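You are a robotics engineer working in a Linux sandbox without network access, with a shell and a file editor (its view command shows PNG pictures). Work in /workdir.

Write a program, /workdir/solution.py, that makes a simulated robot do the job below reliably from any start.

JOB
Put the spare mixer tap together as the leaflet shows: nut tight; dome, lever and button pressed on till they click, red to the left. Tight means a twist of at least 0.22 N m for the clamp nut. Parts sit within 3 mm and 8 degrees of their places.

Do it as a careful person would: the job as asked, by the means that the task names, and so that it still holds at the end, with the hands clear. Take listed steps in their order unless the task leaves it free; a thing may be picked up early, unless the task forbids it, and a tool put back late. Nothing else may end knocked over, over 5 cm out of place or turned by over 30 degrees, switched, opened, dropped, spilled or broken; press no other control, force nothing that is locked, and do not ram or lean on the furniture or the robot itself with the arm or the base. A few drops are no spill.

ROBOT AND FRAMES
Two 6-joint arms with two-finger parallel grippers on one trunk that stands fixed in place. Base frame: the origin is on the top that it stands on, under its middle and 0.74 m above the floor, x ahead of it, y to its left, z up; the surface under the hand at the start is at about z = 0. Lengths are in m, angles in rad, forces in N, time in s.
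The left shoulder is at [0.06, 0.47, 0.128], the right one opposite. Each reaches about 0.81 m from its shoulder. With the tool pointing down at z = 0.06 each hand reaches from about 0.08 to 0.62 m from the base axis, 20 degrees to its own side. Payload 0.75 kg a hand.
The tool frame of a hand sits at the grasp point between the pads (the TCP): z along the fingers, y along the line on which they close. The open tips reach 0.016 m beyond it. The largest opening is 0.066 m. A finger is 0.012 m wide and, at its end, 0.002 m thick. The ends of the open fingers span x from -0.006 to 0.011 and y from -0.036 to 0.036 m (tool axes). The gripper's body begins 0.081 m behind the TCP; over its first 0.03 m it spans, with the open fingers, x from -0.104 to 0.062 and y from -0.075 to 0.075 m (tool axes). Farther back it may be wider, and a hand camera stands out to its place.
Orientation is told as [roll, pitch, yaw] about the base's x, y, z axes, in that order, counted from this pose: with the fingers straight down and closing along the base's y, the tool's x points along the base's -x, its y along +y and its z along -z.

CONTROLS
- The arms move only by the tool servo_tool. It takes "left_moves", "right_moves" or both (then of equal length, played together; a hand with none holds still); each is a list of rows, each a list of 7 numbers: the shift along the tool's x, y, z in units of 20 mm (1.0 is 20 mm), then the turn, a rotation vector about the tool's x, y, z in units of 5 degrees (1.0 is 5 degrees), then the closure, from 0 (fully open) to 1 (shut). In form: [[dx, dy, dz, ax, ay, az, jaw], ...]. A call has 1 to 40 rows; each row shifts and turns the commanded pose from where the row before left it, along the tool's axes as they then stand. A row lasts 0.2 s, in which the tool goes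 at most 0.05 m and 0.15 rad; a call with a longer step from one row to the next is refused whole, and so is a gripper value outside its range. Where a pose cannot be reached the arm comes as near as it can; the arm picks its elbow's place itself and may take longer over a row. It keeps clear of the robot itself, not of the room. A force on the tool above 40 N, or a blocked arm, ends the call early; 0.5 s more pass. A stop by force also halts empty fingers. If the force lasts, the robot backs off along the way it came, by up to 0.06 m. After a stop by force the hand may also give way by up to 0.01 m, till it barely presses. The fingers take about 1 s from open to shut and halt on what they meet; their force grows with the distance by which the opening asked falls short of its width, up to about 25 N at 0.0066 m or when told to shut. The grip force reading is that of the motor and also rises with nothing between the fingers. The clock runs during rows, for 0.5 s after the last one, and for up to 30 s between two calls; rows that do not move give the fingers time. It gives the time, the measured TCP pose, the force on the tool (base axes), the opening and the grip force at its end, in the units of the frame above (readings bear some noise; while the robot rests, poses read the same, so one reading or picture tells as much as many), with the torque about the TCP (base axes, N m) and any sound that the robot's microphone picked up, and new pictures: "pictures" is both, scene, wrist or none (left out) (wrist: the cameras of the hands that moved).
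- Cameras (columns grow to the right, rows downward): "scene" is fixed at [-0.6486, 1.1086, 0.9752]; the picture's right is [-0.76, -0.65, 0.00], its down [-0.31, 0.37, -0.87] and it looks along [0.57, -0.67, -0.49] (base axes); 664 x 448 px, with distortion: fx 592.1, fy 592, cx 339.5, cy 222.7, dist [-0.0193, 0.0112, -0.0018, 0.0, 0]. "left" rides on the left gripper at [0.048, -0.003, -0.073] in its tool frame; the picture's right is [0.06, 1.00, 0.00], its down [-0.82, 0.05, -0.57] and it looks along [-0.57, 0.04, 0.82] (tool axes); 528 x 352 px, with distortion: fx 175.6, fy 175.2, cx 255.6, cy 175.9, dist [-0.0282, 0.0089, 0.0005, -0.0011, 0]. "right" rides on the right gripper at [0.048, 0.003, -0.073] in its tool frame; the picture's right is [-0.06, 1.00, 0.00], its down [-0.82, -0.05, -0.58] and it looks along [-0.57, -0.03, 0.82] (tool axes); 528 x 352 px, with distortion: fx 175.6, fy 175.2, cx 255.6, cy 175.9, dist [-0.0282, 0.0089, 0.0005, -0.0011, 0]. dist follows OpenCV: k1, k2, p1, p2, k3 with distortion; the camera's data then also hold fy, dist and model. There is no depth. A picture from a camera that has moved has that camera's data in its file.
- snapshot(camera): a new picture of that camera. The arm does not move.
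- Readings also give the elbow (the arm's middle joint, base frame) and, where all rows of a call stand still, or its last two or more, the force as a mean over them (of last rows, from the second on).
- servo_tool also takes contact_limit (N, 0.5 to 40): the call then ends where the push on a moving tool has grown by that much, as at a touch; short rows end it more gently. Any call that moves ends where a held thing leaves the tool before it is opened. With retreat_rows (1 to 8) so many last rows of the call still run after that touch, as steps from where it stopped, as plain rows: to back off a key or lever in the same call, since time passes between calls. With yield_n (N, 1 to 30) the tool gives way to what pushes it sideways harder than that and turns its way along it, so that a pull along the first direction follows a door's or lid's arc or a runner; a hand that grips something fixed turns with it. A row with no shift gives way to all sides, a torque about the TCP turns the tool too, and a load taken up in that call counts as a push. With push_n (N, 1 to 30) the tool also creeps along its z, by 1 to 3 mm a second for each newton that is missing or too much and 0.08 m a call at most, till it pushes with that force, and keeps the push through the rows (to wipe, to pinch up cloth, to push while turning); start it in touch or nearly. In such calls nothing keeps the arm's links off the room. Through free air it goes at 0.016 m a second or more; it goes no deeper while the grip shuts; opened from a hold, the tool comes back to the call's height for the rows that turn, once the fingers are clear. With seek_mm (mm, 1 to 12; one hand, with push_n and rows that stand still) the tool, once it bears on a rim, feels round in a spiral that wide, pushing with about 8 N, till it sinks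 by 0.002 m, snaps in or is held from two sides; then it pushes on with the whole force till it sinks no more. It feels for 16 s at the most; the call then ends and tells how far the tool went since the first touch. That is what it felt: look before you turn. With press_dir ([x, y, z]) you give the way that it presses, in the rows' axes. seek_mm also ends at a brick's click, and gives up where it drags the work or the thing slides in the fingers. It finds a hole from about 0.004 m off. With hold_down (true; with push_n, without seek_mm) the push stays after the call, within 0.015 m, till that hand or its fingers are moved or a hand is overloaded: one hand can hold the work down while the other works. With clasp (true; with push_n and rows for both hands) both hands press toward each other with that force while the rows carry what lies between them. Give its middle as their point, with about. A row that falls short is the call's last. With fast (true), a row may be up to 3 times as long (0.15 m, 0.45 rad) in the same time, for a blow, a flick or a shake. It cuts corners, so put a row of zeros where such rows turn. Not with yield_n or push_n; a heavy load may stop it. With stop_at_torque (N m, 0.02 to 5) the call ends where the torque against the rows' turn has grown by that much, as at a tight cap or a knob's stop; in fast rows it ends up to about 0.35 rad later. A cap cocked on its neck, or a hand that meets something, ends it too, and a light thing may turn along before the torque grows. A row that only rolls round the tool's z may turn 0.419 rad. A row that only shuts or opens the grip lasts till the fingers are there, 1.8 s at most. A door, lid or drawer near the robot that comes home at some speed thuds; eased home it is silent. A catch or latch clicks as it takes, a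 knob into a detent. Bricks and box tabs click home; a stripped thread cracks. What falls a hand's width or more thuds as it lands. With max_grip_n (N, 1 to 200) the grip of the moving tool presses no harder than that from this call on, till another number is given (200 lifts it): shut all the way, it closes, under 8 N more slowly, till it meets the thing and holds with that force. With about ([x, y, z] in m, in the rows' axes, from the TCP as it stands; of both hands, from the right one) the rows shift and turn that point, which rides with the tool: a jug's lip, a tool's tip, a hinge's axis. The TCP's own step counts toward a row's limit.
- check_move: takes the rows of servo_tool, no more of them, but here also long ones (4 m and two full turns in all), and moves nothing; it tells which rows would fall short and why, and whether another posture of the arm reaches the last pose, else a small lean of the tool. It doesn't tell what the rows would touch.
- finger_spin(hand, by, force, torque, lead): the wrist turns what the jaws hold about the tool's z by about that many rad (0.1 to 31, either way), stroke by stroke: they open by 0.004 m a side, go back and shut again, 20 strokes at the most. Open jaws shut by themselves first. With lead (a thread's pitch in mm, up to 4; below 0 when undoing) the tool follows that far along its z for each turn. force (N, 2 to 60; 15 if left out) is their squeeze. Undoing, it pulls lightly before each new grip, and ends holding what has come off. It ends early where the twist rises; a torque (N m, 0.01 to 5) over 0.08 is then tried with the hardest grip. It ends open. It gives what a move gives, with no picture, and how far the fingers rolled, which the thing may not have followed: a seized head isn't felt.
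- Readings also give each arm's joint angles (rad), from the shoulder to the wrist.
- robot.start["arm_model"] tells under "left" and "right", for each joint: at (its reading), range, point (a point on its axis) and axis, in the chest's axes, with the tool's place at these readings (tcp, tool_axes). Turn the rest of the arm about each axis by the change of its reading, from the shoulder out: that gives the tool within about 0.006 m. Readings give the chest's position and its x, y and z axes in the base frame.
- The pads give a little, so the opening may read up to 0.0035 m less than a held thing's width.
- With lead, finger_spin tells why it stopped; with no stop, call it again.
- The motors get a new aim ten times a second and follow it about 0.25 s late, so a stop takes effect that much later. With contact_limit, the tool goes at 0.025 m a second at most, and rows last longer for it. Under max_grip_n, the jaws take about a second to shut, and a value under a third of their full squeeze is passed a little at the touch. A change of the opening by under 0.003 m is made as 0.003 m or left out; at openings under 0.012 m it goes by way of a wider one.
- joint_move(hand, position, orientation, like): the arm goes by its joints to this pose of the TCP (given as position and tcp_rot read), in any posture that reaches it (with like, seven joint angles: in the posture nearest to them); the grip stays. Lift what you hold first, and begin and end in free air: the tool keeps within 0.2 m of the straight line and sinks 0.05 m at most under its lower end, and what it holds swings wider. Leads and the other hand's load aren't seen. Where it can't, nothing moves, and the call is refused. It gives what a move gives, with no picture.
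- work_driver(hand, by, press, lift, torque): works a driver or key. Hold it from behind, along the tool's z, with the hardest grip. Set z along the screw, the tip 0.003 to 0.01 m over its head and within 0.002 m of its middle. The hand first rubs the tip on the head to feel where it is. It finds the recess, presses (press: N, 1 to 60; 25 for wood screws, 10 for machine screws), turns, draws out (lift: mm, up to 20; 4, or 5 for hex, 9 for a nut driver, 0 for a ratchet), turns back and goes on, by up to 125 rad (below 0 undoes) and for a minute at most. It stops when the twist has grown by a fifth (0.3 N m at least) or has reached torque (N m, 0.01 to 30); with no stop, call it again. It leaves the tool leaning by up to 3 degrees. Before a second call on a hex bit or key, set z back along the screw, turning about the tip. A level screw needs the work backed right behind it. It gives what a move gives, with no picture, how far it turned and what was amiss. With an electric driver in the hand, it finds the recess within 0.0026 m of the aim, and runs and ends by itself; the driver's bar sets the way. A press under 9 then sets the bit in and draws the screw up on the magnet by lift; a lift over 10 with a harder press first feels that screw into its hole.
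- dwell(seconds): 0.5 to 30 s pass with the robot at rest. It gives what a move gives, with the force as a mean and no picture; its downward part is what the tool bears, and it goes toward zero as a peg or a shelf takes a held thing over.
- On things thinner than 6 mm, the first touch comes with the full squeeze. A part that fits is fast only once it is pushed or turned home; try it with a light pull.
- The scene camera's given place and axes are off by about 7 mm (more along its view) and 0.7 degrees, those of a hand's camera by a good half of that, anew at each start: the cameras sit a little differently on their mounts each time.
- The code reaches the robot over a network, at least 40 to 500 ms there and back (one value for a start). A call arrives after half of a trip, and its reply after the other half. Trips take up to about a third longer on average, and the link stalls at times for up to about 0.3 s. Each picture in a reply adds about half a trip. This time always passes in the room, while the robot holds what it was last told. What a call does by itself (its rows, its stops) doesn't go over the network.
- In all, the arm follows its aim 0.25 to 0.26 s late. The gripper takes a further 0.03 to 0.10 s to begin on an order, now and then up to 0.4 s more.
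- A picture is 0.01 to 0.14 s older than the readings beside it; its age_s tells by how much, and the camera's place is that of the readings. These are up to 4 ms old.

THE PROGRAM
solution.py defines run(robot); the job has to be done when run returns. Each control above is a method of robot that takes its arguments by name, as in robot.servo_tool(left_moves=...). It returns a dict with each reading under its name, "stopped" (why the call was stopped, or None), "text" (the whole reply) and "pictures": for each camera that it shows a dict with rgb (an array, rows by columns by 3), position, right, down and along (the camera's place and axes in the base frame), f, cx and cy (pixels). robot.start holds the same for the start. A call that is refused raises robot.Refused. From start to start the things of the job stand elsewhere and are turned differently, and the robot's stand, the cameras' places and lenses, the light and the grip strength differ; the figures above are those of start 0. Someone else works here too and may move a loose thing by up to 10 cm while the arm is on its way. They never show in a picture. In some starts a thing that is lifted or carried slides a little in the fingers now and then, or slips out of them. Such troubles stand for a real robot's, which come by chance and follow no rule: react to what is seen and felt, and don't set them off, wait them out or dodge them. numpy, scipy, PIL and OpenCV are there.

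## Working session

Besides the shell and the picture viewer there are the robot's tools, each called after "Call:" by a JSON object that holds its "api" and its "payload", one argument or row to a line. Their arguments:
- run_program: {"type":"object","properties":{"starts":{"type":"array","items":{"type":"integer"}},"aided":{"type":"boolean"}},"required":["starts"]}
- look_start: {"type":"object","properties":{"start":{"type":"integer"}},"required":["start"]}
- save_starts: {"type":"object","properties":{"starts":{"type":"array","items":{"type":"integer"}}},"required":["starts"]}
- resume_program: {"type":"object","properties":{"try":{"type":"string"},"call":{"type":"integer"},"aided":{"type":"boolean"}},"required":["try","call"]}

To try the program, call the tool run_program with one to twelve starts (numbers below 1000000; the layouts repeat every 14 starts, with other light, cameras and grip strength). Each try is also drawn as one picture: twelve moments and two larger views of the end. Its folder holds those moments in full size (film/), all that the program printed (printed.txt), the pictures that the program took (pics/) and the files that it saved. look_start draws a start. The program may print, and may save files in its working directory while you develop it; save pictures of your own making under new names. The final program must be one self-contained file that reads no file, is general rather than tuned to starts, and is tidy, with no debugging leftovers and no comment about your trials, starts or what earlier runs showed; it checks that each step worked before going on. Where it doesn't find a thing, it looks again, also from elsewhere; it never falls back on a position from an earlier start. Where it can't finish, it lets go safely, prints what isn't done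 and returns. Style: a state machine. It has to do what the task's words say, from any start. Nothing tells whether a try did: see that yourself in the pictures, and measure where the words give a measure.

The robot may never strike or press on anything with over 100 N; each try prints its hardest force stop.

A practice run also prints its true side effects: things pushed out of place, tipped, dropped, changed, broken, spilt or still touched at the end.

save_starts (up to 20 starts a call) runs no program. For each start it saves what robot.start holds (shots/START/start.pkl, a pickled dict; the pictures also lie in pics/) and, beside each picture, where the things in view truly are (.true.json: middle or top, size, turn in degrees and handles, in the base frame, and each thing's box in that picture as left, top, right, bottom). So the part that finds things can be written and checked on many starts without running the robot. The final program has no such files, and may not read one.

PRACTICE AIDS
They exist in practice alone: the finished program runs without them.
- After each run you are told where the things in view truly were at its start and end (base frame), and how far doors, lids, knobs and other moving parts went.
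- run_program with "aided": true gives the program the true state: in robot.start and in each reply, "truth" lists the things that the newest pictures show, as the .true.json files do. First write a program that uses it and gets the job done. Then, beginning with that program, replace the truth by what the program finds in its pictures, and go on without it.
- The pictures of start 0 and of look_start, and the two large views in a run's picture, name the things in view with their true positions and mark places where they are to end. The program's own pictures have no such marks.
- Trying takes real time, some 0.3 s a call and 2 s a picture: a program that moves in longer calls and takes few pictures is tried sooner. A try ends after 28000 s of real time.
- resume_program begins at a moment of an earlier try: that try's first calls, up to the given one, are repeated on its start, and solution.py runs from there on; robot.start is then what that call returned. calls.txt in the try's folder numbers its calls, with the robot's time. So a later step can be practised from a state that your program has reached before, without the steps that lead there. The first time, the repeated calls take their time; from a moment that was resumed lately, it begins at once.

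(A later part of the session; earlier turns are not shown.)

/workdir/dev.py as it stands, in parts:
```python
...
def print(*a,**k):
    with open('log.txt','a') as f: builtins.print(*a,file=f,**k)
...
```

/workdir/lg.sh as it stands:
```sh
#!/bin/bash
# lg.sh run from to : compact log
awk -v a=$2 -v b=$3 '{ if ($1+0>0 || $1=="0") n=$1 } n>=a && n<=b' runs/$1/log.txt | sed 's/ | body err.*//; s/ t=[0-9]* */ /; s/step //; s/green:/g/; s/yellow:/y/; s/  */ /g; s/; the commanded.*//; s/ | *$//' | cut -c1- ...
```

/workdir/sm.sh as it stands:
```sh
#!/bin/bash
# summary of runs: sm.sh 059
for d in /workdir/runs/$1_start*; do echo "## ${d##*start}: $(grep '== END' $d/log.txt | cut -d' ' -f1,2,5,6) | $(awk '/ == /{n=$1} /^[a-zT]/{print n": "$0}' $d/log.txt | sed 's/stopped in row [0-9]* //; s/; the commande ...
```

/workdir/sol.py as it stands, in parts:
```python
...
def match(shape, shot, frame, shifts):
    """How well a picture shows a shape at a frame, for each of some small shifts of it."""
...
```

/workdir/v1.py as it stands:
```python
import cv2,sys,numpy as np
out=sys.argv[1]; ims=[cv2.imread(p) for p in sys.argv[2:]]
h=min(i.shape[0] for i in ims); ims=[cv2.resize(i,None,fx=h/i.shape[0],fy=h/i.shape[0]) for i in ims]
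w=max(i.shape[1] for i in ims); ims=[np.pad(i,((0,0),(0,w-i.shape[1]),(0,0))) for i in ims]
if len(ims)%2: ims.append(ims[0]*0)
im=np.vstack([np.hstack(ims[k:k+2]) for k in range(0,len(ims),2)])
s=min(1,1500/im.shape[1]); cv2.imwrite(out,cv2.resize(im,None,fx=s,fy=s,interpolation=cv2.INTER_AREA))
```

Call:
{"api": "run_program", "payload": {
  "starts": [61,62,63,64,65,66,67,68,69,70,71,72],
  "aided": true
}}

```text
start 61: the program ran to its end; ended at 1193 s after 618 calls; force stops 1, the hardest at 44 N; side effects: none; picture: runs/083_start61/film.png
truly, at the start (base frame, m): tap body middle [0.294, -0.041, 0.054], turned 3.0 degrees; base seal middle [0.256, 0.189, 0.014], turned -88.0 degrees; chrome plinth middle [0.253, -0.223, 0.009], turned -87.0 degrees; bearing ring middle [0.344, 0.192, 0.015], turned -88.0 degrees; swivel spout middle [0.374, 0.281, 0.033], turned -88.0 degrees; bearing ring middle [0.432, 0.195, 0.015], turned -88.0 degrees; tap cartridge middle [0.432, -0.301, 0.036], turned -87.0 degrees; clamp nut middle [0.341, -0.218, 0.012], turned -87.0 degrees; chrome dome middle [0.429, -0.213, 0.015], turned -87.0 degrees; tap lever middle [0.298, -0.309, 0.018], turned -87.0 degrees; index button middle [0.217, 0.272, 0.01], turned 145.0 degrees; yellow tray middle [0.343, -0.262, 0.006], turned -87.0 degrees; green tray middle [0.343, 0.236, 0.013], turned -88.0 degrees; tap leaflet middle [0.603, -0.001, 0.133], turned -90.0 degrees
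truly, at the end (base frame, m): tap body middle [0.294, -0.04, 0.054], turned 2.0 degrees; base seal middle [0.295, -0.04, 0.034], turned -115.0 degrees; chrome plinth middle [0.294, -0.041, 0.041], turned -70.0 degrees; bearing ring middle [0.295, -0.04, 0.095], turned -110.0 degrees; swivel spout middle [0.296, -0.103, 0.079], turned 2.0 degrees; bearing ring middle [0.294, -0.04, 0.049], turned -123.0 degrees; chrome dome middle [0.294, -0.04, 0.111], turned -54.0 degrees; tap lever middle [0.296, -0.072, 0.137], turned 3.0 degrees; index button middle [0.294, -0.04, 0.151], turned 2.0 degrees; yellow tray middle [0.343, -0.262, 0.006], turned -87.0 degrees; green tray middle [0.338, 0.237, 0.013], turned -88.0 degrees; yellow tea towel middle [0.288, -0.587, 0.028], its own corners [[0.285, -0.63, 0.001], [0.256, -0.708, 0.001], [0.338, -0.592, 0.001], [0.334, -0.453, 0.001]], 19% lying open

start 62: the program ran to its end; ended at 1372 s after 764 calls; force stops 2, the hardest at 40 N; side effects: none; picture: runs/083_start62/film.png
truly, at the start (base frame, m): tap body middle [0.284, -0.021, 0.054], turned 114.0 degrees; base seal middle [0.261, 0.187, 0.014], turned -88.0 degrees; chrome plinth middle [0.245, -0.236, 0.009], turned -88.0 degrees; bearing ring middle [0.349, 0.19, 0.015], turned -88.0 degrees; swivel spout middle [0.378, 0.279, 0.033], turned -88.0 degrees; bearing ring middle [0.437, 0.193, 0.015], turned -88.0 degrees; tap cartridge middle [0.423, -0.319, 0.036], turned -88.0 degrees; clamp nut middle [0.333, -0.234, 0.012], turned -88.0 degrees; chrome dome middle [0.421, -0.231, 0.015], turned -88.0 degrees; tap lever middle [0.289, -0.323, 0.018], turned -88.0 degrees; index button middle [0.276, 0.376, 0.006], turned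 -89.0 degrees; green tray middle [0.348, 0.234, 0.013], turned -88.0 degrees; yellow tray middle [0.335, -0.277, 0.006], turned -88.0 degrees; tap leaflet middle [0.61, -0.052, 0.133], turned -89.0 degrees
truly, at the end (base frame, m): tap body middle [0.283, -0.021, 0.054], turned 115.0 degrees; base seal middle [0.283, -0.022, 0.034], turned -94.0 degrees; chrome plinth middle [0.283, -0.022, 0.041], turned -69.0 degrees; bearing ring middle [0.284, -0.021, 0.094], turned -109.0 degrees; swivel spout middle [0.342, 0.0, 0.079], turned 110.0 degrees; bearing ring middle [0.283, -0.021, 0.049], turned -120.0 degrees; chrome dome middle [0.283, -0.021, 0.111], turned -53.0 degrees; tap lever middle [0.313, -0.007, 0.137], turned 116.0 degrees; index button middle [0.284, -0.021, 0.151], turned 115.0 degrees; yellow tray middle [0.335, -0.277, 0.006], turned -88.0 degrees; green tray middle [0.347, 0.235, 0.013], turned -88.0 degrees; yellow tea towel middle [0.288, -0.587, 0.028], its own corners [[0.285, -0.63, 0.001], [0.256, -0.708, 0.001], [0.338, -0.592, 0.001], [0.334, -0.452, 0.001]], 19% lying open

start 63: the program ran to its end; ended at 1082 s after 571 calls; force stops 2, the hardest at 40 N; side effects: none; picture: runs/083_start63/film.png
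truly, at the start (base frame, m): tap body middle [0.318, -0.013, 0.054], turned -67.0 degrees; base seal middle [0.254, 0.185, 0.014], turned -94.0 degrees; chrome plinth middle [0.242, -0.21, 0.009], turned -90.0 degrees; bearing ring middle [0.342, 0.18, 0.015], turned -94.0 degrees; swivel spout middle [0.38, 0.266, 0.033], turned -94.0 degrees; bearing ring middle [0.43, 0.175, 0.015], turned -94.0 degrees; tap cartridge middle [0.417, -0.298, 0.036], turned -90.0 degrees; clamp nut middle [0.33, -0.21, 0.012], turned -90.0 degrees; chrome dome middle [0.418, -0.21, 0.015], turned -90.0 degrees; tap lever middle [0.283, -0.298, 0.018], turned -90.0 degrees; index button middle [0.24, 0.274, 0.01], turned -94.0 degrees; yellow tray middle [0.331, -0.254, 0.006], turned -90.0 degrees; green tray middle [0.345, 0.224, 0.013], turned -94.0 degrees; tap leaflet middle [0.61, 0.003, 0.133], turned -91.0 degrees
truly, at the end (base frame, m): tap body middle [0.318, -0.013, 0.054], turned -67.0 degrees; base seal middle [0.319, -0.013, 0.034], turned -89.0 degrees; chrome plinth middle [0.318, -0.013, 0.041], turned -89.0 degrees; bearing ring middle [0.319, -0.013, 0.095], turned -111.0 degrees; swivel spout middle [0.26, -0.037, 0.079], turned -67.0 degrees; bearing ring middle [0.319, -0.013, 0.049], turned -123.0 degrees; chrome dome middle [0.318, -0.013, 0.111], turned -78.0 degrees; tap lever middle [0.289, -0.026, 0.137], turned -66.0 degrees; index button middle [0.318, -0.012, 0.151], turned -66.0 degrees; yellow tray middle [0.33, -0.254, 0.006], turned -90.0 degrees; green tray middle [0.344, 0.224, 0.013], turned -94.0 degrees; yellow tea towel middle [0.288, -0.587, 0.028], its own corners [[0.285, -0.63, 0.001], [0.256, -0.708, 0.001], [0.338, -0.592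, 0.001], [0.334, -0.453, 0.001]], 19% lying open

start 64: the program ran to its end; ended at 1190 s after 608 calls; force stops 1, the hardest at 42 N; side effects: none; picture: runs/083_start64/film.png
truly, at the start (base frame, m): tap body middle [0.328, -0.013, 0.054], turned 28.0 degrees; base seal middle [0.26, 0.174, 0.014], turned -89.0 degrees; chrome plinth middle [0.24, -0.239, 0.009], turned -83.0 degrees; bearing ring middle [0.348, 0.176, 0.015], turned -89.0 degrees; swivel spout middle [0.378, 0.265, 0.033], turned -89.0 degrees; bearing ring middle [0.436, 0.178, 0.015], turned -89.0 degrees; tap cartridge middle [0.424, -0.304, 0.036], turned -83.0 degrees; clamp nut middle [0.327, -0.227, 0.012], turned -83.0 degrees; chrome dome middle [0.415, -0.216, 0.015], turned -83.0 degrees; tap lever middle [0.291, -0.321, 0.018], turned -83.0 degrees; index button middle [0.238, 0.262, 0.01], turned -89.0 degrees; green tray middle [0.347, 0.22, 0.013], turned -89.0 degrees; yellow tray middle [0.333, -0.271, 0.006], turned -83.0 degrees; tap leaflet middle [0.606, -0.04, 0.133], turned -91.0 degrees; yellow tea towel middle [0.288, -0.587, 0.028], its own corners [[0.285, -0.63, 0.001], [0.256, -0.708, 0.001], [0.338, -0.592, 0.001], [0.334, -0.452, 0.001]], 19% lying open
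truly, at the end (base frame, m): tap body middle [0.328, -0.013, 0.054], turned 28.0 degrees; base seal middle [0.328, -0.012, 0.034], turned -109.0 degrees; chrome plinth middle [0.328, -0.012, 0.041], turned -68.0 degrees; bearing ring middle [0.328, -0.013, 0.049], turned -101.0 degrees; swivel spout middle [0.358, -0.068, 0.079], turned 28.0 degrees; bearing ring middle [0.328, -0.012, 0.095], turned -105.0 degrees; chrome dome middle [0.328, -0.013, 0.111], turned -54.0 degrees; tap lever middle [0.343, -0.041, 0.137], turned 28.0 degrees; index button middle [0.328, -0.012, 0.151], turned 28.0 degrees; yellow tray middle [0.333, -0.271, 0.006], turned -83.0 degrees; green tray middle [0.346, 0.221, 0.013], turned -89.0 degrees; yellow tea towel middle [0.288, -0.587, 0.028], its own corners [[0.285, -0.63, 0.001], [0.256, -0.708, 0.001], [0.338, -0.592, 0.001], [0.334, -0.452, 0.001]], 19% lying open

start 65: the program ran to its end; ended at 1128 s after 606 calls; force stops 1, the hardest at 40 N; side effects: none; picture: runs/083_start65/film.png
truly, at the start (base frame, m): tap body middle [0.345, -0.017, 0.054], turned -28.0 degrees; base seal middle [0.232, 0.184, 0.014], turned -94.0 degrees; chrome plinth middle [0.24, -0.233, 0.009], turned -85.0 degrees; bearing ring middle [0.32, 0.178, 0.015], turned -94.0 degrees; swivel spout middle [0.358, 0.264, 0.033], turned -94.0 degrees; bearing ring middle [0.408, 0.172, 0.015], turned -94.0 degrees; tap cartridge middle [0.421, -0.306, 0.036], turned -85.0 degrees; clamp nut middle [0.328, -0.226, 0.012], turned -85.0 degrees; chrome dome middle [0.415, -0.218, 0.015], turned -85.0 degrees; tap lever middle [0.288, -0.318, 0.018], turned -85.0 degrees; index button middle [0.259, 0.381, 0.006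], turned 65.0 degrees; green tray middle [0.323, 0.222, 0.013], turned -94.0 degrees; yellow tray middle [0.331, -0.27, 0.006], turned -85.0 degrees; tap leaflet middle [0.607, -0.028, 0.133], turned -92.0 degrees
truly, at the end (base frame, m): tap body middle [0.345, -0.019, 0.054], turned -29.0 degrees; chrome plinth middle [0.345, -0.02, 0.041], turned -93.0 degrees; bearing ring middle [0.346, -0.019, 0.095], turned -113.0 degrees; swivel spout middle [0.314, -0.074, 0.079], turned -30.0 degrees; bearing ring middle [0.345, -0.02, 0.049], turned -112.0 degrees; chrome dome middle [0.345, -0.019, 0.111], turned -56.0 degrees; tap lever middle [0.329, -0.048, 0.137], turned -29.0 degrees; index button middle [0.345, -0.019, 0.151], turned -29.0 degrees; yellow tray middle [0.331, -0.27, 0.006], turned -85.0 degrees; green tray middle [0.323, 0.222, 0.013], turned -94.0 degrees; yellow tea towel middle [0.288, -0.587, 0.028], its own corners [[0.285, -0.63, 0.001], [0.256, -0.708, 0.001], [0.338, -0.592, 0.001], [0.334, -0.452, 0.001]], 19% lying open

start 66: the program ran to its end; ended at 1103 s after 609 calls; force stops 0; side effects: none; picture: runs/083_start66/film.png
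truly, at the start (base frame, m): tap body middle [0.331, -0.007, 0.054], turned 109.0 degrees; base seal middle [0.252, 0.191, 0.014], turned -90.0 degrees; chrome plinth middle [0.249, -0.229, 0.009], turned -84.0 degrees; bearing ring middle [0.34, 0.191, 0.015], turned -90.0 degrees; swivel spout middle [0.372, 0.279, 0.033], turned -90.0 degrees; bearing ring middle [0.428, 0.191, 0.015], turned -90.0 degrees; tap cartridge middle [0.432, -0.299, 0.036], turned -84.0 degrees; clamp nut middle [0.337, -0.22, 0.012], turned -84.0 degrees; chrome dome middle [0.424, -0.212, 0.015], turned -84.0 degrees; tap lever middle [0.298, -0.313, 0.018], turned -84.0 degrees; index button middle [0.217, 0.363, 0.006], turned -86.0 degrees; yellow tray middle [0.341, -0.264, 0.006], turned -84.0 degrees; green tray middle [0.34, 0.235, 0.013], turned -90.0 degrees; tap leaflet middle [0.615, -0.015, 0.133], turned -90.0 degrees
truly, at the end (base frame, m): tap body middle [0.331, -0.008, 0.054], turned 109.0 degrees; base seal middle [0.33, -0.008, 0.034], turned -85.0 degrees; chrome plinth middle [0.33, -0.008, 0.041], turned -69.0 degrees; bearing ring middle [0.33, -0.008, 0.094], turned -105.0 degrees; swivel spout middle [0.391, 0.009, 0.079], turned 106.0 degrees; bearing ring middle [0.33, -0.008, 0.049], turned -120.0 degrees; chrome dome middle [0.331, -0.008, 0.111], turned -54.0 degrees; tap lever middle [0.361, 0.004, 0.137], turned 110.0 degrees; index button middle [0.331, -0.007, 0.151], turned 110.0 degrees; yellow tray middle [0.341, -0.264, 0.006], turned -84.0 degrees; green tray middle [0.34, 0.236, 0.013], turned -90.0 degrees; yellow tea towel middle [0.288, -0.587, 0.028], its own corners [[0.285, -0.63, 0.001], [0.256, -0.708, 0.001], [0.338, -0.592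, 0.001], [0.334, -0.453, 0.001]], 19% lying open

start 67: the program ran to its end; ended at 1420 s after 774 calls; force stops 1, the hardest at 40 N; side effects: none; picture: runs/083_start67/film.png
truly, at the start (base frame, m): tap body middle [0.397, -0.018, 0.054], turned 70.0 degrees; base seal middle [0.262, 0.172, 0.014], turned -82.0 degrees; chrome plinth middle [0.251, -0.212, 0.009], turned -94.0 degrees; bearing ring middle [0.349, 0.184, 0.015], turned -82.0 degrees; swivel spout middle [0.369, 0.276, 0.033], turned -82.0 degrees; bearing ring middle [0.436, 0.196, 0.015], turned -82.0 degrees; tap cartridge middle [0.419, -0.311, 0.036], turned -94.0 degrees; clamp nut middle [0.339, -0.218, 0.012], turned -94.0 degrees; chrome dome middle [0.426, -0.223, 0.015], turned -94.0 degrees; tap lever middle [0.285, -0.302, 0.018], turned -94.0 degrees; index button middle [0.214, 0.25, 0.01], turned -9.0 degrees; yellow tray middle [0.336, -0.261, 0.006], turned -94.0 degrees; green tray middle [0.343, 0.228, 0.013], turned -82.0 degrees; tap leaflet middle [0.616, -0.016, 0.133], turned -89.0 degrees
truly, at the end (base frame, m): tap body middle [0.39, -0.021, 0.054], turned 73.0 degrees; base seal middle [0.391, -0.021, 0.034], turned -102.0 degrees; chrome plinth middle [0.391, -0.021, 0.041], turned -96.0 degrees; bearing ring middle [0.39, -0.02, 0.095], turned -88.0 degrees; swivel spout middle [0.451, -0.04, 0.079], turned 73.0 degrees; bearing ring middle [0.391, -0.021, 0.049], turned -106.0 degrees; clamp nut middle [0.39, -0.021, 0.105], turned -169.0 degrees; chrome dome middle [0.39, -0.021, 0.111], turned -130.0 degrees; tap lever middle [0.422, -0.03, 0.137], turned 73.0 degrees; index button middle [0.391, -0.021, 0.151],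 turned 72.0 degrees; yellow tray middle [0.336, -0.261, 0.006], turned -94.0 degrees; green tray middle [0.343, 0.228, 0.013], turned -82.0 degrees; yellow tea towel middle [0.288, -0.587, 0.028], its own corners [[0.285, -0.63, 0.001], [0.256, -0.708, 0.001], [0.338, -0.592, 0.001], [0.334, -0.452, 0.001]], 19% lying open

start 68: the program ran to its end; ended at 1121 s after 585 calls; force stops 2, the hardest at 41 N; side effects: none; picture: runs/083_start68/film.png
truly, at the start (base frame, m): tap body middle [0.331, 0.005, 0.054], turned 74.0 degrees; base seal middle [0.252, 0.191, 0.014], turned -90.0 degrees; chrome plinth middle [0.257, -0.203, 0.009], turned -96.0 degrees; bearing ring middle [0.34, 0.191, 0.015], turned -90.0 degrees; swivel spout middle [0.372, 0.279, 0.033], turned -90.0 degrees; bearing ring middle [0.428, 0.191, 0.015], turned -90.0 degrees; tap cartridge middle [0.422, -0.307, 0.036], turned -96.0 degrees; clamp nut middle [0.344, -0.211, 0.012], turned -96.0 degrees; chrome dome middle [0.432, -0.22, 0.015], turned -96.0 degrees; tap lever middle [0.289, -0.294, 0.018], turned -96.0 degrees; index button middle [0.25, 0.309, 0.01], turned 174.0 degrees; yellow tray middle [0.34, -0.255, 0.006], turned -96.0 degrees; green tray middle [0.34, 0.235, 0.013], turned -90.0 degrees; tap leaflet middle [0.615, -0.015, 0.133], turned -90.0 degrees; yellow tea towel middle [0.288, -0.587, 0.028], its own corners [[0.285, -0.63, 0.001], [0.256, -0.708, 0.001], [0.338, -0.592, 0.001], [0.334, -0.453, 0.001]], 19% lying open
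truly, at the end (base frame, m): tap body middle [0.329, 0.005, 0.054], turned 74.0 degrees; base seal middle [0.328, 0.005, 0.034], turned -87.0 degrees; chrome plinth middle [0.329, 0.005, 0.041], turned -90.0 degrees; bearing ring middle [0.329, 0.005, 0.094], turned -105.0 degrees; swivel spout middle [0.389, -0.013, 0.079], turned 73.0 degrees; bearing ring middle [0.329, 0.005, 0.049], turned -106.0 degrees; chrome dome middle [0.329, 0.005, 0.111], turned -66.0 degrees; tap lever middle [0.361, -0.004, 0.137], turned 74.0 degrees; index button middle [0.329, 0.005, 0.151], turned 74.0 degrees; yellow tray middle [0.34, -0.255, 0.006], turned -96.0 degrees; green tray middle [0.34, 0.235, 0.013], turned -90.0 degrees; yellow tea towel middle [0.288, -0.587, 0.028], its own corners [[0.285, -0.63, 0.001], [0.256, -0.708, 0.001], [0.338, -0.592, 0.001], [0.334, -0.453, 0.001]], 19% lying open

start 69: the program ran to its end; ended at 1344 s after 612 calls; force stops 2, the hardest at 40 N; side effects: none; picture: runs/083_start69/film.png
truly, at the start (base frame, m): tap body middle [0.368, -0.023, 0.054], turned 148.0 degrees; base seal middle [0.258, 0.187, 0.014], turned -91.0 degrees; chrome plinth middle [0.244, -0.215, 0.009], turned -87.0 degrees; bearing ring middle [0.346, 0.186, 0.015], turned -91.0 degrees; swivel spout middle [0.379, 0.273, 0.033], turned -91.0 degrees; bearing ring middle [0.434, 0.184, 0.015], turned -91.0 degrees; tap cartridge middle [0.424, -0.293, 0.036], turned -87.0 degrees; clamp nut middle [0.332, -0.21, 0.012], turned -87.0 degrees; chrome dome middle [0.42, -0.205, 0.015], turned -87.0 degrees; tap lever middle [0.29, -0.3, 0.018], turned -87.0 degrees; index button middle [0.285, 0.348, 0.006], turned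 -179.0 degrees; yellow tray middle [0.335, -0.254, 0.006], turned -87.0 degrees; green tray middle [0.346, 0.23, 0.013], turned -91.0 degrees; tap leaflet middle [0.602, -0.079, 0.133], turned -90.0 degrees
truly, at the end (base frame, m): tap body middle [0.368, -0.024, 0.054], turned 146.0 degrees; base seal middle [0.368, -0.023, 0.034], turned -90.0 degrees; chrome plinth middle [0.367, -0.024, 0.041], turned -96.0 degrees; bearing ring middle [0.367, -0.024, 0.095], turned -108.0 degrees; swivel spout middle [0.402, 0.029, 0.079], turned 146.0 degrees; bearing ring middle [0.368, -0.024, 0.049], turned -106.0 degrees; clamp nut middle [0.368, -0.024, 0.105], turned -123.0 degrees; chrome dome middle [0.368, -0.024, 0.111], turned -56.0 degrees; tap lever middle [0.387, 0.004, 0.137], turned 146.0 degrees; index button middle [0.368, -0.023, 0.151], turned 148.0 degrees; yellow tray middle [0.335, -0.254, 0.006], turned -87.0 degrees; green tray middle [0.346, 0.23, 0.013], turned -91.0 degrees; yellow tea towel middle [0.288, -0.587, 0.028], its own corners [[0.285, -0.63, 0.001], [0.256, -0.708, 0.001], [0.338, -0.592, 0.001], [0.334, -0.453, 0.001]], 19% lying open; tap leaflet middle [0.602, -0.079, 0.133], turned -90.0 degrees

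start 70: the program ran to its end; ended at 1304 s after 695 calls; force stops 1, the hardest at 40 N; side effects: none; picture: runs/083_start70/film.png
truly, at the start (base frame, m): tap body middle [0.352, -0.004, 0.054], turned -153.0 degrees; base seal middle [0.241, 0.176, 0.014], turned -89.0 degrees; chrome plinth middle [0.249, -0.229, 0.009], turned -91.0 degrees; bearing ring middle [0.329, 0.177, 0.015], turned -89.0 degrees; swivel spout middle [0.359, 0.266, 0.033], turned -89.0 degrees; bearing ring middle [0.417, 0.179, 0.015], turned -89.0 degrees; tap cartridge middle [0.422, -0.319, 0.036], turned -91.0 degrees; clamp nut middle [0.337, -0.23, 0.012], turned -91.0 degrees; chrome dome middle [0.425, -0.232, 0.015], turned -91.0 degrees; tap lever middle [0.288, -0.318, 0.018], turned -91.0 degrees; index button middle [0.2, 0.373, 0.006], turned -87.0 degrees; green tray middle [0.328, 0.221, 0.013], turned -89.0 degrees; yellow tray middle [0.336, -0.274, 0.006], turned -91.0 degrees; tap leaflet middle [0.607, 0.015, 0.133], turned -90.0 degrees
truly, at the end (base frame, m): tap body middle [0.351, -0.005, 0.054], turned -157.0 degrees; chrome plinth middle [0.35, -0.005, 0.041], turned -81.0 degrees; swivel spout middle [0.326, 0.053, 0.079], turned -157.0 degrees; chrome dome middle [0.351, -0.005, 0.111], turned -62.0 degrees; tap lever middle [0.338, 0.025, 0.137], turned -156.0 degrees; index button middle [0.351, -0.004, 0.151], turned -157.0 degrees; yellow tray middle [0.336, -0.274, 0.006], turned -91.0 degrees; green tray middle [0.328, 0.221, 0.013], turned -89.0 degrees; yellow tea towel middle [0.288, -0.587, 0.028], its own corners [[0.285, -0.63, 0.001], [0.256, -0.708, 0.001], [0.338, -0.592, 0.001], [0.334, -0.452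, 0.001]], 19% lying open

start 71: the program ran to its end; ended at 1464 s after 694 calls; force stops 2, the hardest at 43 N; side effects: none; picture: runs/083_start71/film.png
truly, at the start (base frame, m): tap body middle [0.29, -0.002, 0.054], turned 135.0 degrees; base seal middle [0.249, 0.197, 0.014], turned -91.0 degrees; chrome plinth middle [0.252, -0.218, 0.009], turned -89.0 degrees; bearing ring middle [0.337, 0.196, 0.015], turned -91.0 degrees; swivel spout middle [0.371, 0.283, 0.033], turned -91.0 degrees; bearing ring middle [0.425, 0.194, 0.015], turned -91.0 degrees; tap cartridge middle [0.428, -0.303, 0.036], turned -89.0 degrees; clamp nut middle [0.34, -0.216, 0.012], turned -89.0 degrees; chrome dome middle [0.428, -0.214, 0.015], turned -89.0 degrees; tap lever middle [0.294, -0.305, 0.018], turned -89.0 degrees; index button middle [0.26, 0.381, 0.006], turned 152.0 degrees; green tray middle [0.337, 0.24, 0.013], turned -91.0 degrees; yellow tray middle [0.341, -0.26, 0.006], turned -89.0 degrees; tap leaflet middle [0.604, -0.001, 0.133], turned -90.0 degrees
truly, at the end (base frame, m): tap body middle [0.29, -0.002, 0.054], turned 135.0 degrees; base seal middle [0.291, -0.003, 0.034], turned -92.0 degrees; chrome plinth middle [0.29, -0.003, 0.041], turned -68.0 degrees; bearing ring middle [0.29, -0.002, 0.095], turned 148.0 degrees; swivel spout middle [0.335, 0.042, 0.079], turned 134.0 degrees; bearing ring middle [0.29, -0.002, 0.049], turned -123.0 degrees; chrome dome middle [0.29, -0.002, 0.111], turned -54.0 degrees; tap lever middle [0.314, 0.021, 0.137], turned 133.0 degrees; index button middle [0.29, -0.002, 0.151], turned 135.0 degrees; yellow tray middle [0.341, -0.26, 0.006], turned -89.0 degrees; green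 tray middle [0.342, 0.256, 0.013], turned -89.0 degrees; yellow tea towel middle [0.288, -0.587, 0.028], its own corners [[0.285, -0.63, 0.001], [0.256, -0.708, 0.001], [0.338, -0.592, 0.001], [0.334, -0.452, 0.001]], 19% lying open

start 72: the program ran to its end; ended at 1476 s after 718 calls; force stops 0; side effects: none; picture: runs/083_start72/film.png
truly, at the start (base frame, m): tap body middle [0.36, -0.014, 0.054], turned 50.0 degrees; base seal middle [0.252, 0.191, 0.014], turned -90.0 degrees; chrome plinth middle [0.243, -0.206, 0.009], turned -91.0 degrees; bearing ring middle [0.34, 0.191, 0.015], turned -90.0 degrees; swivel spout middle [0.372, 0.279, 0.033], turned -90.0 degrees; bearing ring middle [0.428, 0.191, 0.015], turned -90.0 degrees; tap cartridge middle [0.416, -0.296, 0.036], turned -91.0 degrees; clamp nut middle [0.331, -0.207, 0.012], turned -91.0 degrees; chrome dome middle [0.419, -0.208, 0.015], turned -91.0 degrees; tap lever middle [0.282, -0.295, 0.018], turned -91.0 degrees; index button middle [0.23, 0.358, 0.006], turned -160.0 degrees; green tray middle [0.34, 0.235, 0.013], turned -90.0 degrees; yellow tray middle [0.33, -0.251, 0.006], turned -91.0 degrees; tap leaflet middle [0.615, -0.015, 0.133], turned -90.0 degrees
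truly, at the end (base frame, m): tap body middle [0.359, -0.016, 0.054], turned 50.0 degrees; base seal middle [0.358, -0.016, 0.034], turned -111.0 degrees; chrome plinth middle [0.358, -0.016, 0.041], turned -94.0 degrees; bearing ring middle [0.358, -0.015, 0.049], turned -99.0 degrees; swivel spout middle [0.406, -0.057, 0.079], turned 49.0 degrees; bearing ring middle [0.359, -0.015, 0.095], turned 120.0 degrees; chrome dome middle [0.359, -0.016, 0.111], turned -61.0 degrees; tap lever middle [0.384, -0.037, 0.137], turned 50.0 degrees; index button middle [0.359, -0.016, 0.151], turned 49.0 degrees; yellow tray middle [0.33, -0.251, 0.006], turned -91.0 degrees; green tray middle [0.364, 0.198, 0.013], turned -88.0 degrees; yellow tea towel middle [0.288, -0.587, 0.028], its own corners [[0.285, -0.63, 0.001], [0.256, -0.708, 0.001], [0.338, -0.592, 0.001], [0.334, -0.453, 0.001]], 19% lying open
```

```bash
cd /workdir; ./sm.sh 083 12
```

```text
## 61: 618 t=1193 waiting 0 | 
## 62: 764 t=1372 waiting 0 | 183: swivel spout, carry: (left hand): the held thing left the tool;295: swivel spout, check: it does not face the front;337: upper bearing ring, set: the tap body is not seen;473: clamp nut, carry: (right hand): the held thing left the tool;487: clamp nut, pick: (right hand): the held thing left the tool;
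## 63: 571 t=1082 waiting 0 | 399: chrome dome, pick: the chrome dome is not seen;
## 64: 608 t=1190 waiting 0 | 519: index button, pick: the index button is not seen;
## 65: 606 t=1128 waiting 0 | 5: base seal, pick: the base seal is not seen;
## 66: 609 t=1103 waiting 0 | 
## 67: 774 t=1420 waiting 0 | 78: base seal, check: it is not down in its place;455: clamp nut, fasten: the fingers do not hold it;587: chrome dome, carry: the tap is out of reach with this grip;587: chrome dome, carry: the tap is out of reach with this grip;
## 68: 585 t=1121 waiting 0 | 322: clamp nut, pick: the clamp nut is not seen;
## 69: 612 t=1343 waiting 0 | 5: base seal, pick: the base seal is not seen;20: base seal, pick: the base seal is not seen;541: index button, pick: the index button is not seen;
## 70: 695 t=1304 waiting 0 | 5: base seal, pick: (left hand): the held thing left the tool;
## 71: 694 t=1464 waiting 0 | 183: swivel spout, carry: (left hand): the held thing left the tool;210: swivel spout, lift_fallen: the fingers do not hold it;311: upper bearing ring, pick: the fingers do not hold it;326: upper bearing ring, pick: the fingers do not hold it;582: lever, pick: the lever is not seen;
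## 72: 718 t=1476 waiting 0 | 5: base seal, pick: (left hand): the held thing left the tool;199: swivel spout, carry: (left hand): the held thing left the tool;291: upper bearing ring, carry: the fingers do not hold it;316: upper bearing ring, pick: the fingers do not hold it;
```

```bash
cd /workdir && cat > t36.py <<'EOF'
import pickle,sys,glob,re,numpy as np
for d in sorted(sum([glob.glob(f'/workdir/runs/{b}_start*') for b in sys.argv[1:]],[])):
    try: L=pickle.load(open(d+'/log.pkl','rb'))
    except Exception as e: print(d,'no log'); continue
    marks={}
    for l in open(d+'/log.txt'):
        m=re.match(r'(\d+) t=\d+ == (.*) FIND',l)
        if m: marks.setdefault(m.group(2).split()[-2 if 'ring' in m.group(2) else -1] if 'upper' not in m.group(2) else 'upper',int(m.group(1)))
    cur=None; body=None; ser={}
    for i,e in enumerate(L):
        T={t['name']:t for t in e[2].get('truth',[])}
        if 'tap body' in T and 'swivel spout' in T and 'yaw' in T['swivel spout']: cur=(T['swivel spout']['yaw']-T['tap body']['yaw']+180)%360-180
        ser[i]=cur
    print(d.split('/')[-1],' '.join(f'{k}:{ser[v]:.0f}' for k,v in marks.items() if k in('upper','cartridge','nut','dome','lever','button')),'end %.0f'%cur)
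EOF
python3 t36.py 083 067; ./lg.sh 083_start62 255 340 150 | grep -v '^[0-9]* z' | tail -42
```

```text
067_start47 upper:-1 cartridge:-1 nut:-1 dome:-1 lever:-1 button:-1 end -1
067_start48 upper:0 cartridge:0 nut:0 dome:-1 lever:-1 button:-1 end 0
/workdir/runs/067_start49 no log
067_start50  end -85
067_start51  end -66
/workdir/runs/067_start52 no log
/workdir/runs/067_start53 no log
/workdir/runs/067_start54 no log
/workdir/runs/067_start55 no log
/workdir/runs/067_start58 no log
/workdir/runs/067_start59 no log
/workdir/runs/067_start60 no log
083_start61 upper:0 cartridge:1 nut:0 dome:0 lever:0 button:0 end 0
083_start62 upper:-5 cartridge:-4 nut:-4 dome:-4 lever:-4 button:-5 end -5
083_start63 upper:0 cartridge:1 nut:0 dome:0 lever:0 button:0 end 0
083_start64 upper:0 cartridge:0 nut:0 dome:-1 lever:0 button:0 end 0
083_start65 upper:1 cartridge:1 nut:1 dome:-1 lever:-1 button:-1 end -1
083_start66 upper:-3 cartridge:-4 nut:-4 dome:-4 lever:-4 button:-3 end -3
083_start67 upper:1 cartridge:1 nut:0 dome:0 lever:0 button:0 end 0
083_start68 upper:0 cartridge:0 nut:0 dome:-1 lever:-1 button:-1 end -1
083_start69 upper:1 cartridge:1 nut:1 dome:0 lever:0 button:0 end 0
083_start70 upper:1 cartridge:1 nut:1 dome:-1 lever:-1 button:0 end 0
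083_start71 upper:-2 cartridge:-1 nut:0 dome:-1 lever:-1 button:-1 end -1
083_start72 upper:-2 cartridge:-1 nut:-1 dome:-1 lever:-1 button:-1 end -1
259 look l y0.88 body:0.71 spout:0.69 ON [-0.1 0.3 52.3] y0.5 t1.1 | spout err [-4.4 1.8 6.3] y0 true z46 tilt2
263 grip (0,) -> 53.1
265 grip (66.0,) -> 66.10000000000001
269 look l g1.0 y0.89 body:0.71 spout:0.68 ON [-0.1 0.3 52.7] y-5.8 t1.2 | spout err [-4.6 2. 5.7] y2 true z47 tilt2
271 look l y0.92 body:0.74 spout:0.63 ON [-0. 0.5 52.3] y-7.1 t1.4 | spout err [-4.9 1.7 5.3] y1 true z47 tilt2
273 look l g0.96 y1.0 body:0.7 spout:0.73 ON [-0.1 0.6 51.9] y-7.8 t1.8 | spout err [-4.6 1.5 4.9] y-0 true z47 tilt2
276 grip (0,) -> 52.699999999999996
278 grip (66.0,) -> 65.69999999999999
282 look l g1.0 y0.91 body:0.75 spout:0.74 ON [-0.3 0.3 52.6] y-2.9 t1.2 | spout err [-4.2 0.8 5.6] y-0 true z47 tilt2
284 look l y0.92 body:0.7 spout:0.61 ON [-0.4 0.3 52.5] y-2.2 t1.2 | spout err [-4.1 0.5 5.5] y1 true z47 tilt2
286 look l y0.89 body:0.69 spout:0.72 ON [-0.4 0.4 51.7] y3.2 t0.6 | spout err [-4.1 0.5 4.7] y6 true z47 tilt2
289 grip (0,) -> 52.699999999999996
291 grip (66.0,) -> 65.9
295 look l g1.0 y0.92 body:0.74 spout:0.66 ON [-0.2 0.1 52.7] y6.6 t1.4 | spout err [-4.6 1.9 6.7] y6 true z46 tilt2
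295 == swivel spout CHECK
298 look l g1.0 y0.92 body:0.73 spout:0.68 ON [-0.3 0.2 52.7] y6.7 t1.4 | spout err [-4.6 1.7 6.7] y6 true z46 tilt2
swivel spout, check: it does not face the front
298 == swivel spout RECOVER
299 grip (79.9,) -> 65.9
303 look l g1.0 y0.89 body:0.78 spout:0.71 ON [-0.3 0.2 52.7] y6.7 t1.3 | spout err [-4.4 1.7 6.7] y7 true z46 tilt2
303 == swivel spout FASTEN
305 look l y0.92 body:0.65 spout:0.52 ON [-0.5 0.2 52.3] y6.5 t1.4 | spout err [-4.4 1.4 6.3] y6 true z46 tilt2
307 look l y0.86 body:0.7 spout:0.67 ON [-0.4 0.3 52.2] y1.3 t1.0 | spout err [-4.3 1.4 6.2] y1 true z46 tilt2
310 grip (0,) -> 53.3
312 grip (66.0,) -> 66.10000000000001
316 look l g1.0 y0.94 body:0.73 spout:0.68 ON [-0. 0.3 52.3] y0.7 t1.1 | spout err [-4. 2. 5.3] y7 true z47 tilt2
316 == swivel spout CHECK
319 look l g1.0 y0.91 body:0.75 spout:0.71 ON [-0.1 0.3 52.3] y0.9 t1.1 | spout err [-4.3 1.9 5.3] y7 true z47 tilt2
319 == upper bearing ring FIND
321 look l g1.0 body:0.59 |
321 search [(1.22, 343, 191, 0), (0.41, 428, 193, 0), (0.37, 451, 310, 0)]
321 == upper bearing ring PICK
324 look l g1.0 body:0.72 ring:0.88 | ring err [-5. 1.6 -1.4] y88 true z12 tilt0
326 look l g1.0 body:0.58 ring:0.86 | ring err [-4.8 1.6 -1.4] y88 true z12 tilt0
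328 look l g1.0 ring:0.89 | ring err [-5. 1.7 -0.5] y88 true z12 tilt0
331 look l g1.0 ring:0.88 | ring err [-5. 1.6 -0.6] y88 true z12 tilt0
332 grip (0, 15) -> 52.2
335 look l g1.0 body:0.62 ring:0.89 | ring err [-5.1 1.9 -0.1] y88 true z57 tilt0
335 == upper bearing ring CARRY
337 look l y0.93 body:0.62 ring:0.96 ON [ -1.4 -2.4 139.6] y-135.3 t0.8 | ring err [-3.2 0.6 0.7] y88 true z139 tilt1
337 == upper bearing ring SET
339 look l y0.91 body:0.46 ring:0.91 ON [ 0.3 -0.7 115.3] y-135.8 t1.1 | ring err [-3.5 0.5 0.4] y88 true z115 tilt0
```

```bash
cd /workdir && ./lg.sh 083_start66 160 260 150 | grep -v '^[0-9]* z' | grep spout | tail -14; ./lg.sh 083_start62 215 258 150 | grep -v '^[0-9]* z' | grep spout | tail -9; python3 v1.py v/a.png runs/083_start62/o_282.jpg runs/083_start62/o_286.jpg runs/083_start62/o_303.jpg runs/083_start62/o_316.jpg
```

```text
200 look l spout:0.68 | spout err [ 1.7 2.7 -0.3] y0 true z49 tilt0
200 == swivel spout CARRY
202 look l y0.9 body:0.72 spout:0.63 ON [ -0.2 0.3 134.6] y-0.3 t0.4 | spout err [1.9 3.6 0.8] y-0 true z134 tilt0
202 == swivel spout SET
204 look l y0.83 body:0.67 spout:0.57 ON [ 0.1 0.3 114.3] y-0.2 t0.7 | spout err [1.9 3.5 0.4] y0 true z114 tilt0
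206 look l y0.87 body:0.65 spout:0.63 ON [ -1. -0.7 118.2] y0.2 t0.4 | spout err [2.2 1.8 1.4] y1 true z117 tilt1
208 look l y0.85 body:0.64 spout:0.62 ON [ 0.2 0.4 118.4] y-0.0 t0.1 | spout err [1.7 2.6 1.6] y0 true z117 tilt1
226 look l g1.0 y0.96 body:0.75 spout:0.76 ON [-0.2 0.5 51.9] y3.9 t1.2 | spout err [1. 2.7 6. ] y4 true z46 tilt2
226 == swivel spout FASTEN
228 look l y0.9 body:0.58 spout:0.56 ON [-0.2 0.3 52.1] y4.1 t1.0 | spout err [1.1 2.6 6.3] y4 true z46 tilt2
230 look l g0.96 y1.0 body:0.69 spout:0.61 ON [-0.1 0.4 51.6] y6.0 t1.5 | spout err [1.1 2.7 5.8] y6 true z46 tilt2
239 look l g1.0 y0.98 body:0.74 spout:0.8 ON [-0.3 0.5 52.3] y0.2 t1.1 | spout err [0.7 3.6 5.4] y3 true z47 tilt2
239 == swivel spout CHECK
242 look l g1.0 y0.95 body:0.79 spout:0.74 ON [-0.4 0.6 52.2] y0.2 t1.0 | spout err [0.7 3.6 5.4] y3 true z47 tilt2
220 look l y0.87 body:0.7 spout:0.65 ON [ -0.7 -0.5 111.9] y0.1 t1.3 | spout err [-2.9 2. 1. ] y2 true z111 tilt1
222 look l y0.91 body:0.71 spout:0.61 ON [ 0.6 -0.1 119.7] y0.4 t0.1 | spout err [-2.8 0.9 0.8] y2 true z119 tilt1
224 look l y0.87 body:0.71 spout:0.55 ON [ -0.3 -0.2 115.3] y-0.5 t0.2 | spout err [-3. -0.1 1.4] y2 true z114 tilt1
242 look l g1.0 y0.89 body:0.67 spout:0.7 ON [-0.2 0.3 52.8] y-2.8 t1.2 | spout err [-4.6 2.1 5.8] y-1 true z47 tilt2
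242 == swivel spout FASTEN
244 look l y0.92 body:0.71 spout:0.64 ON [-0.4 0.3 52.6] y-2.1 t1.2 | spout err [-4.4 1.7 5.7] y-0 true z47 tilt2
246 look l y0.86 body:0.66 spout:0.77 ON [-0.3 0.3 51.8] y-0.8 t0.5 | spout err [-4.5 1.6 4.8] y1 true z47 tilt2
255 look l g1.0 y0.89 body:0.75 spout:0.72 ON [-0.2 0.2 52.8] y7.0 t1.3 | spout err [-4.5 1.9 6.9] y7 true z46 tilt2
257 look l y0.92 body:0.69 spout:0.58 ON [-0.1 0.2 52.7] y6.6 t1.3 | spout err [-4.6 1.8 6.7] y6 true z46 tilt2
```

View /workdir/v/a.png

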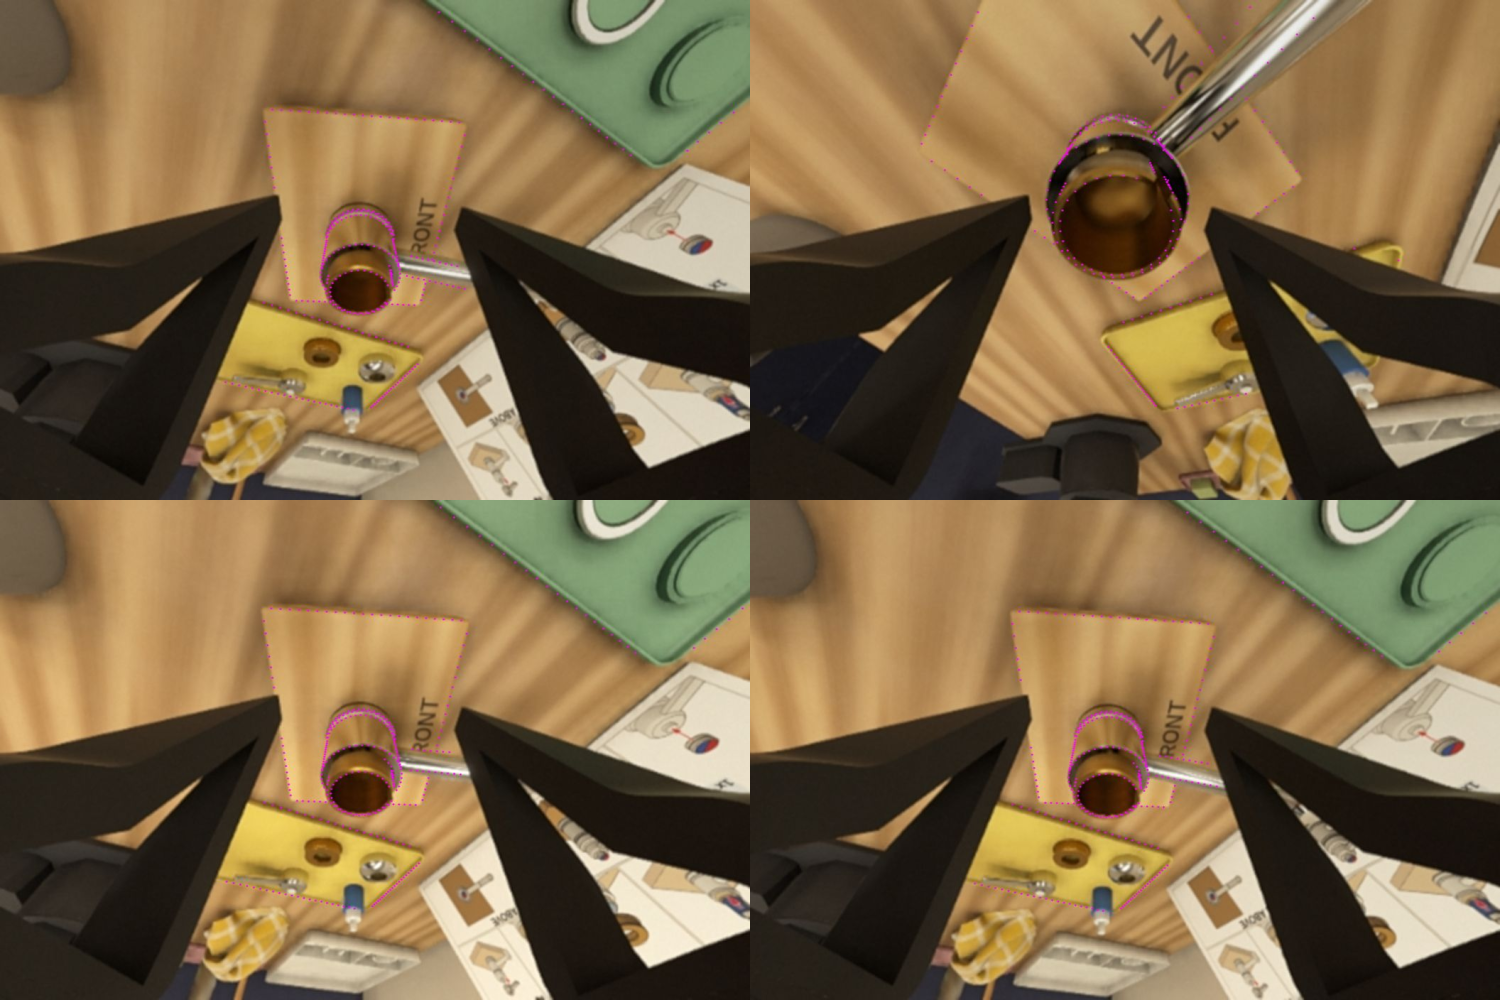

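```bash
cd /workdir && cat replay.py | head -40; cat t33.py | head -40; nproc
```

```text
"""replay(module, run, ck, until): runs the job of a module on the logged replies of a run"""
import numpy as np
class End(Exception): pass
class Fake:
    class Refused(Exception): pass
    def __init__(s,L,i,until): s.L=L; s.i=i; s.until=until; s.start=L[0][2]
    def servo_tool(s,**k):
        s.i+=1
        if s.i>=min(len(s.L),s.until): raise End
        s.last=s.L[s.i][2]; return s.last
def replay(M,run,until=9999,hook=None):
    L=M.load_log(run); r=Fake(L,0,until); job=M.Job(r)
    if hook: hook(job,r)
    try:
        while job.state is not M.State.DONE: job.step()
    except End: pass
    return job
"""scattered states: the view checkpoints with truth"""
from b2 import *
NAMES={'swivel spout':3,'tap cartridge':5,'clamp nut':6,'chrome dome':7,'tap lever':8,'index button':9}
def views(d):
    L=load_log(d)
    for p in sorted(glob.glob(d+'/ck_*')):
        n=int(p[-7:-4]); job=restore(p,RR()); h=job.hand
        yield n,job,Shot(h,L[n][2]['pictures'][h.side]),{t['name']:t for t in L[n][2]['truth']}
if __name__=='__main__':
    rows=[]
    for d in sorted(glob.glob('runs/068_*')):
        V=list(views(d)); row=[]; txt=[]
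        for name in NAMES:
            best=None
            for n,job,s,T in V:
                if name in T:
                    c=np.array(T[name]['centre'])*1e3; u=s.pixels(placed(inverse(s.hand.camera()),c))
                    q=np.hypot(*(u-[256,130]))+500*(not s.shows(u+[[0,0],[12,12],[-12,12],[0,-12]]).all())
                    if best is None or q<best[0]: best=q,u,s,T[name]
            if best is None: row.append(np.zeros((240,240,3),np.uint8)); txt.append('-'); continue
            _,u,s,t=best; k=1.8 if 'spout' in name else 2.8 if 'lever' in name else 4
            row.append(cv2.warpAffine(s.rgb[...,::-1],np.array([[k,0,120-k*u[0]],[0,k,120-k*u[1]]]),(240,240),flags=cv2.INTER_CUBIC)); txt.append(t.get('tilt'))
        rows.append(np.hstack(row)); print(d,txt)
    cv2.imwrite('v/a.png',np.vstack(rows))
2
```

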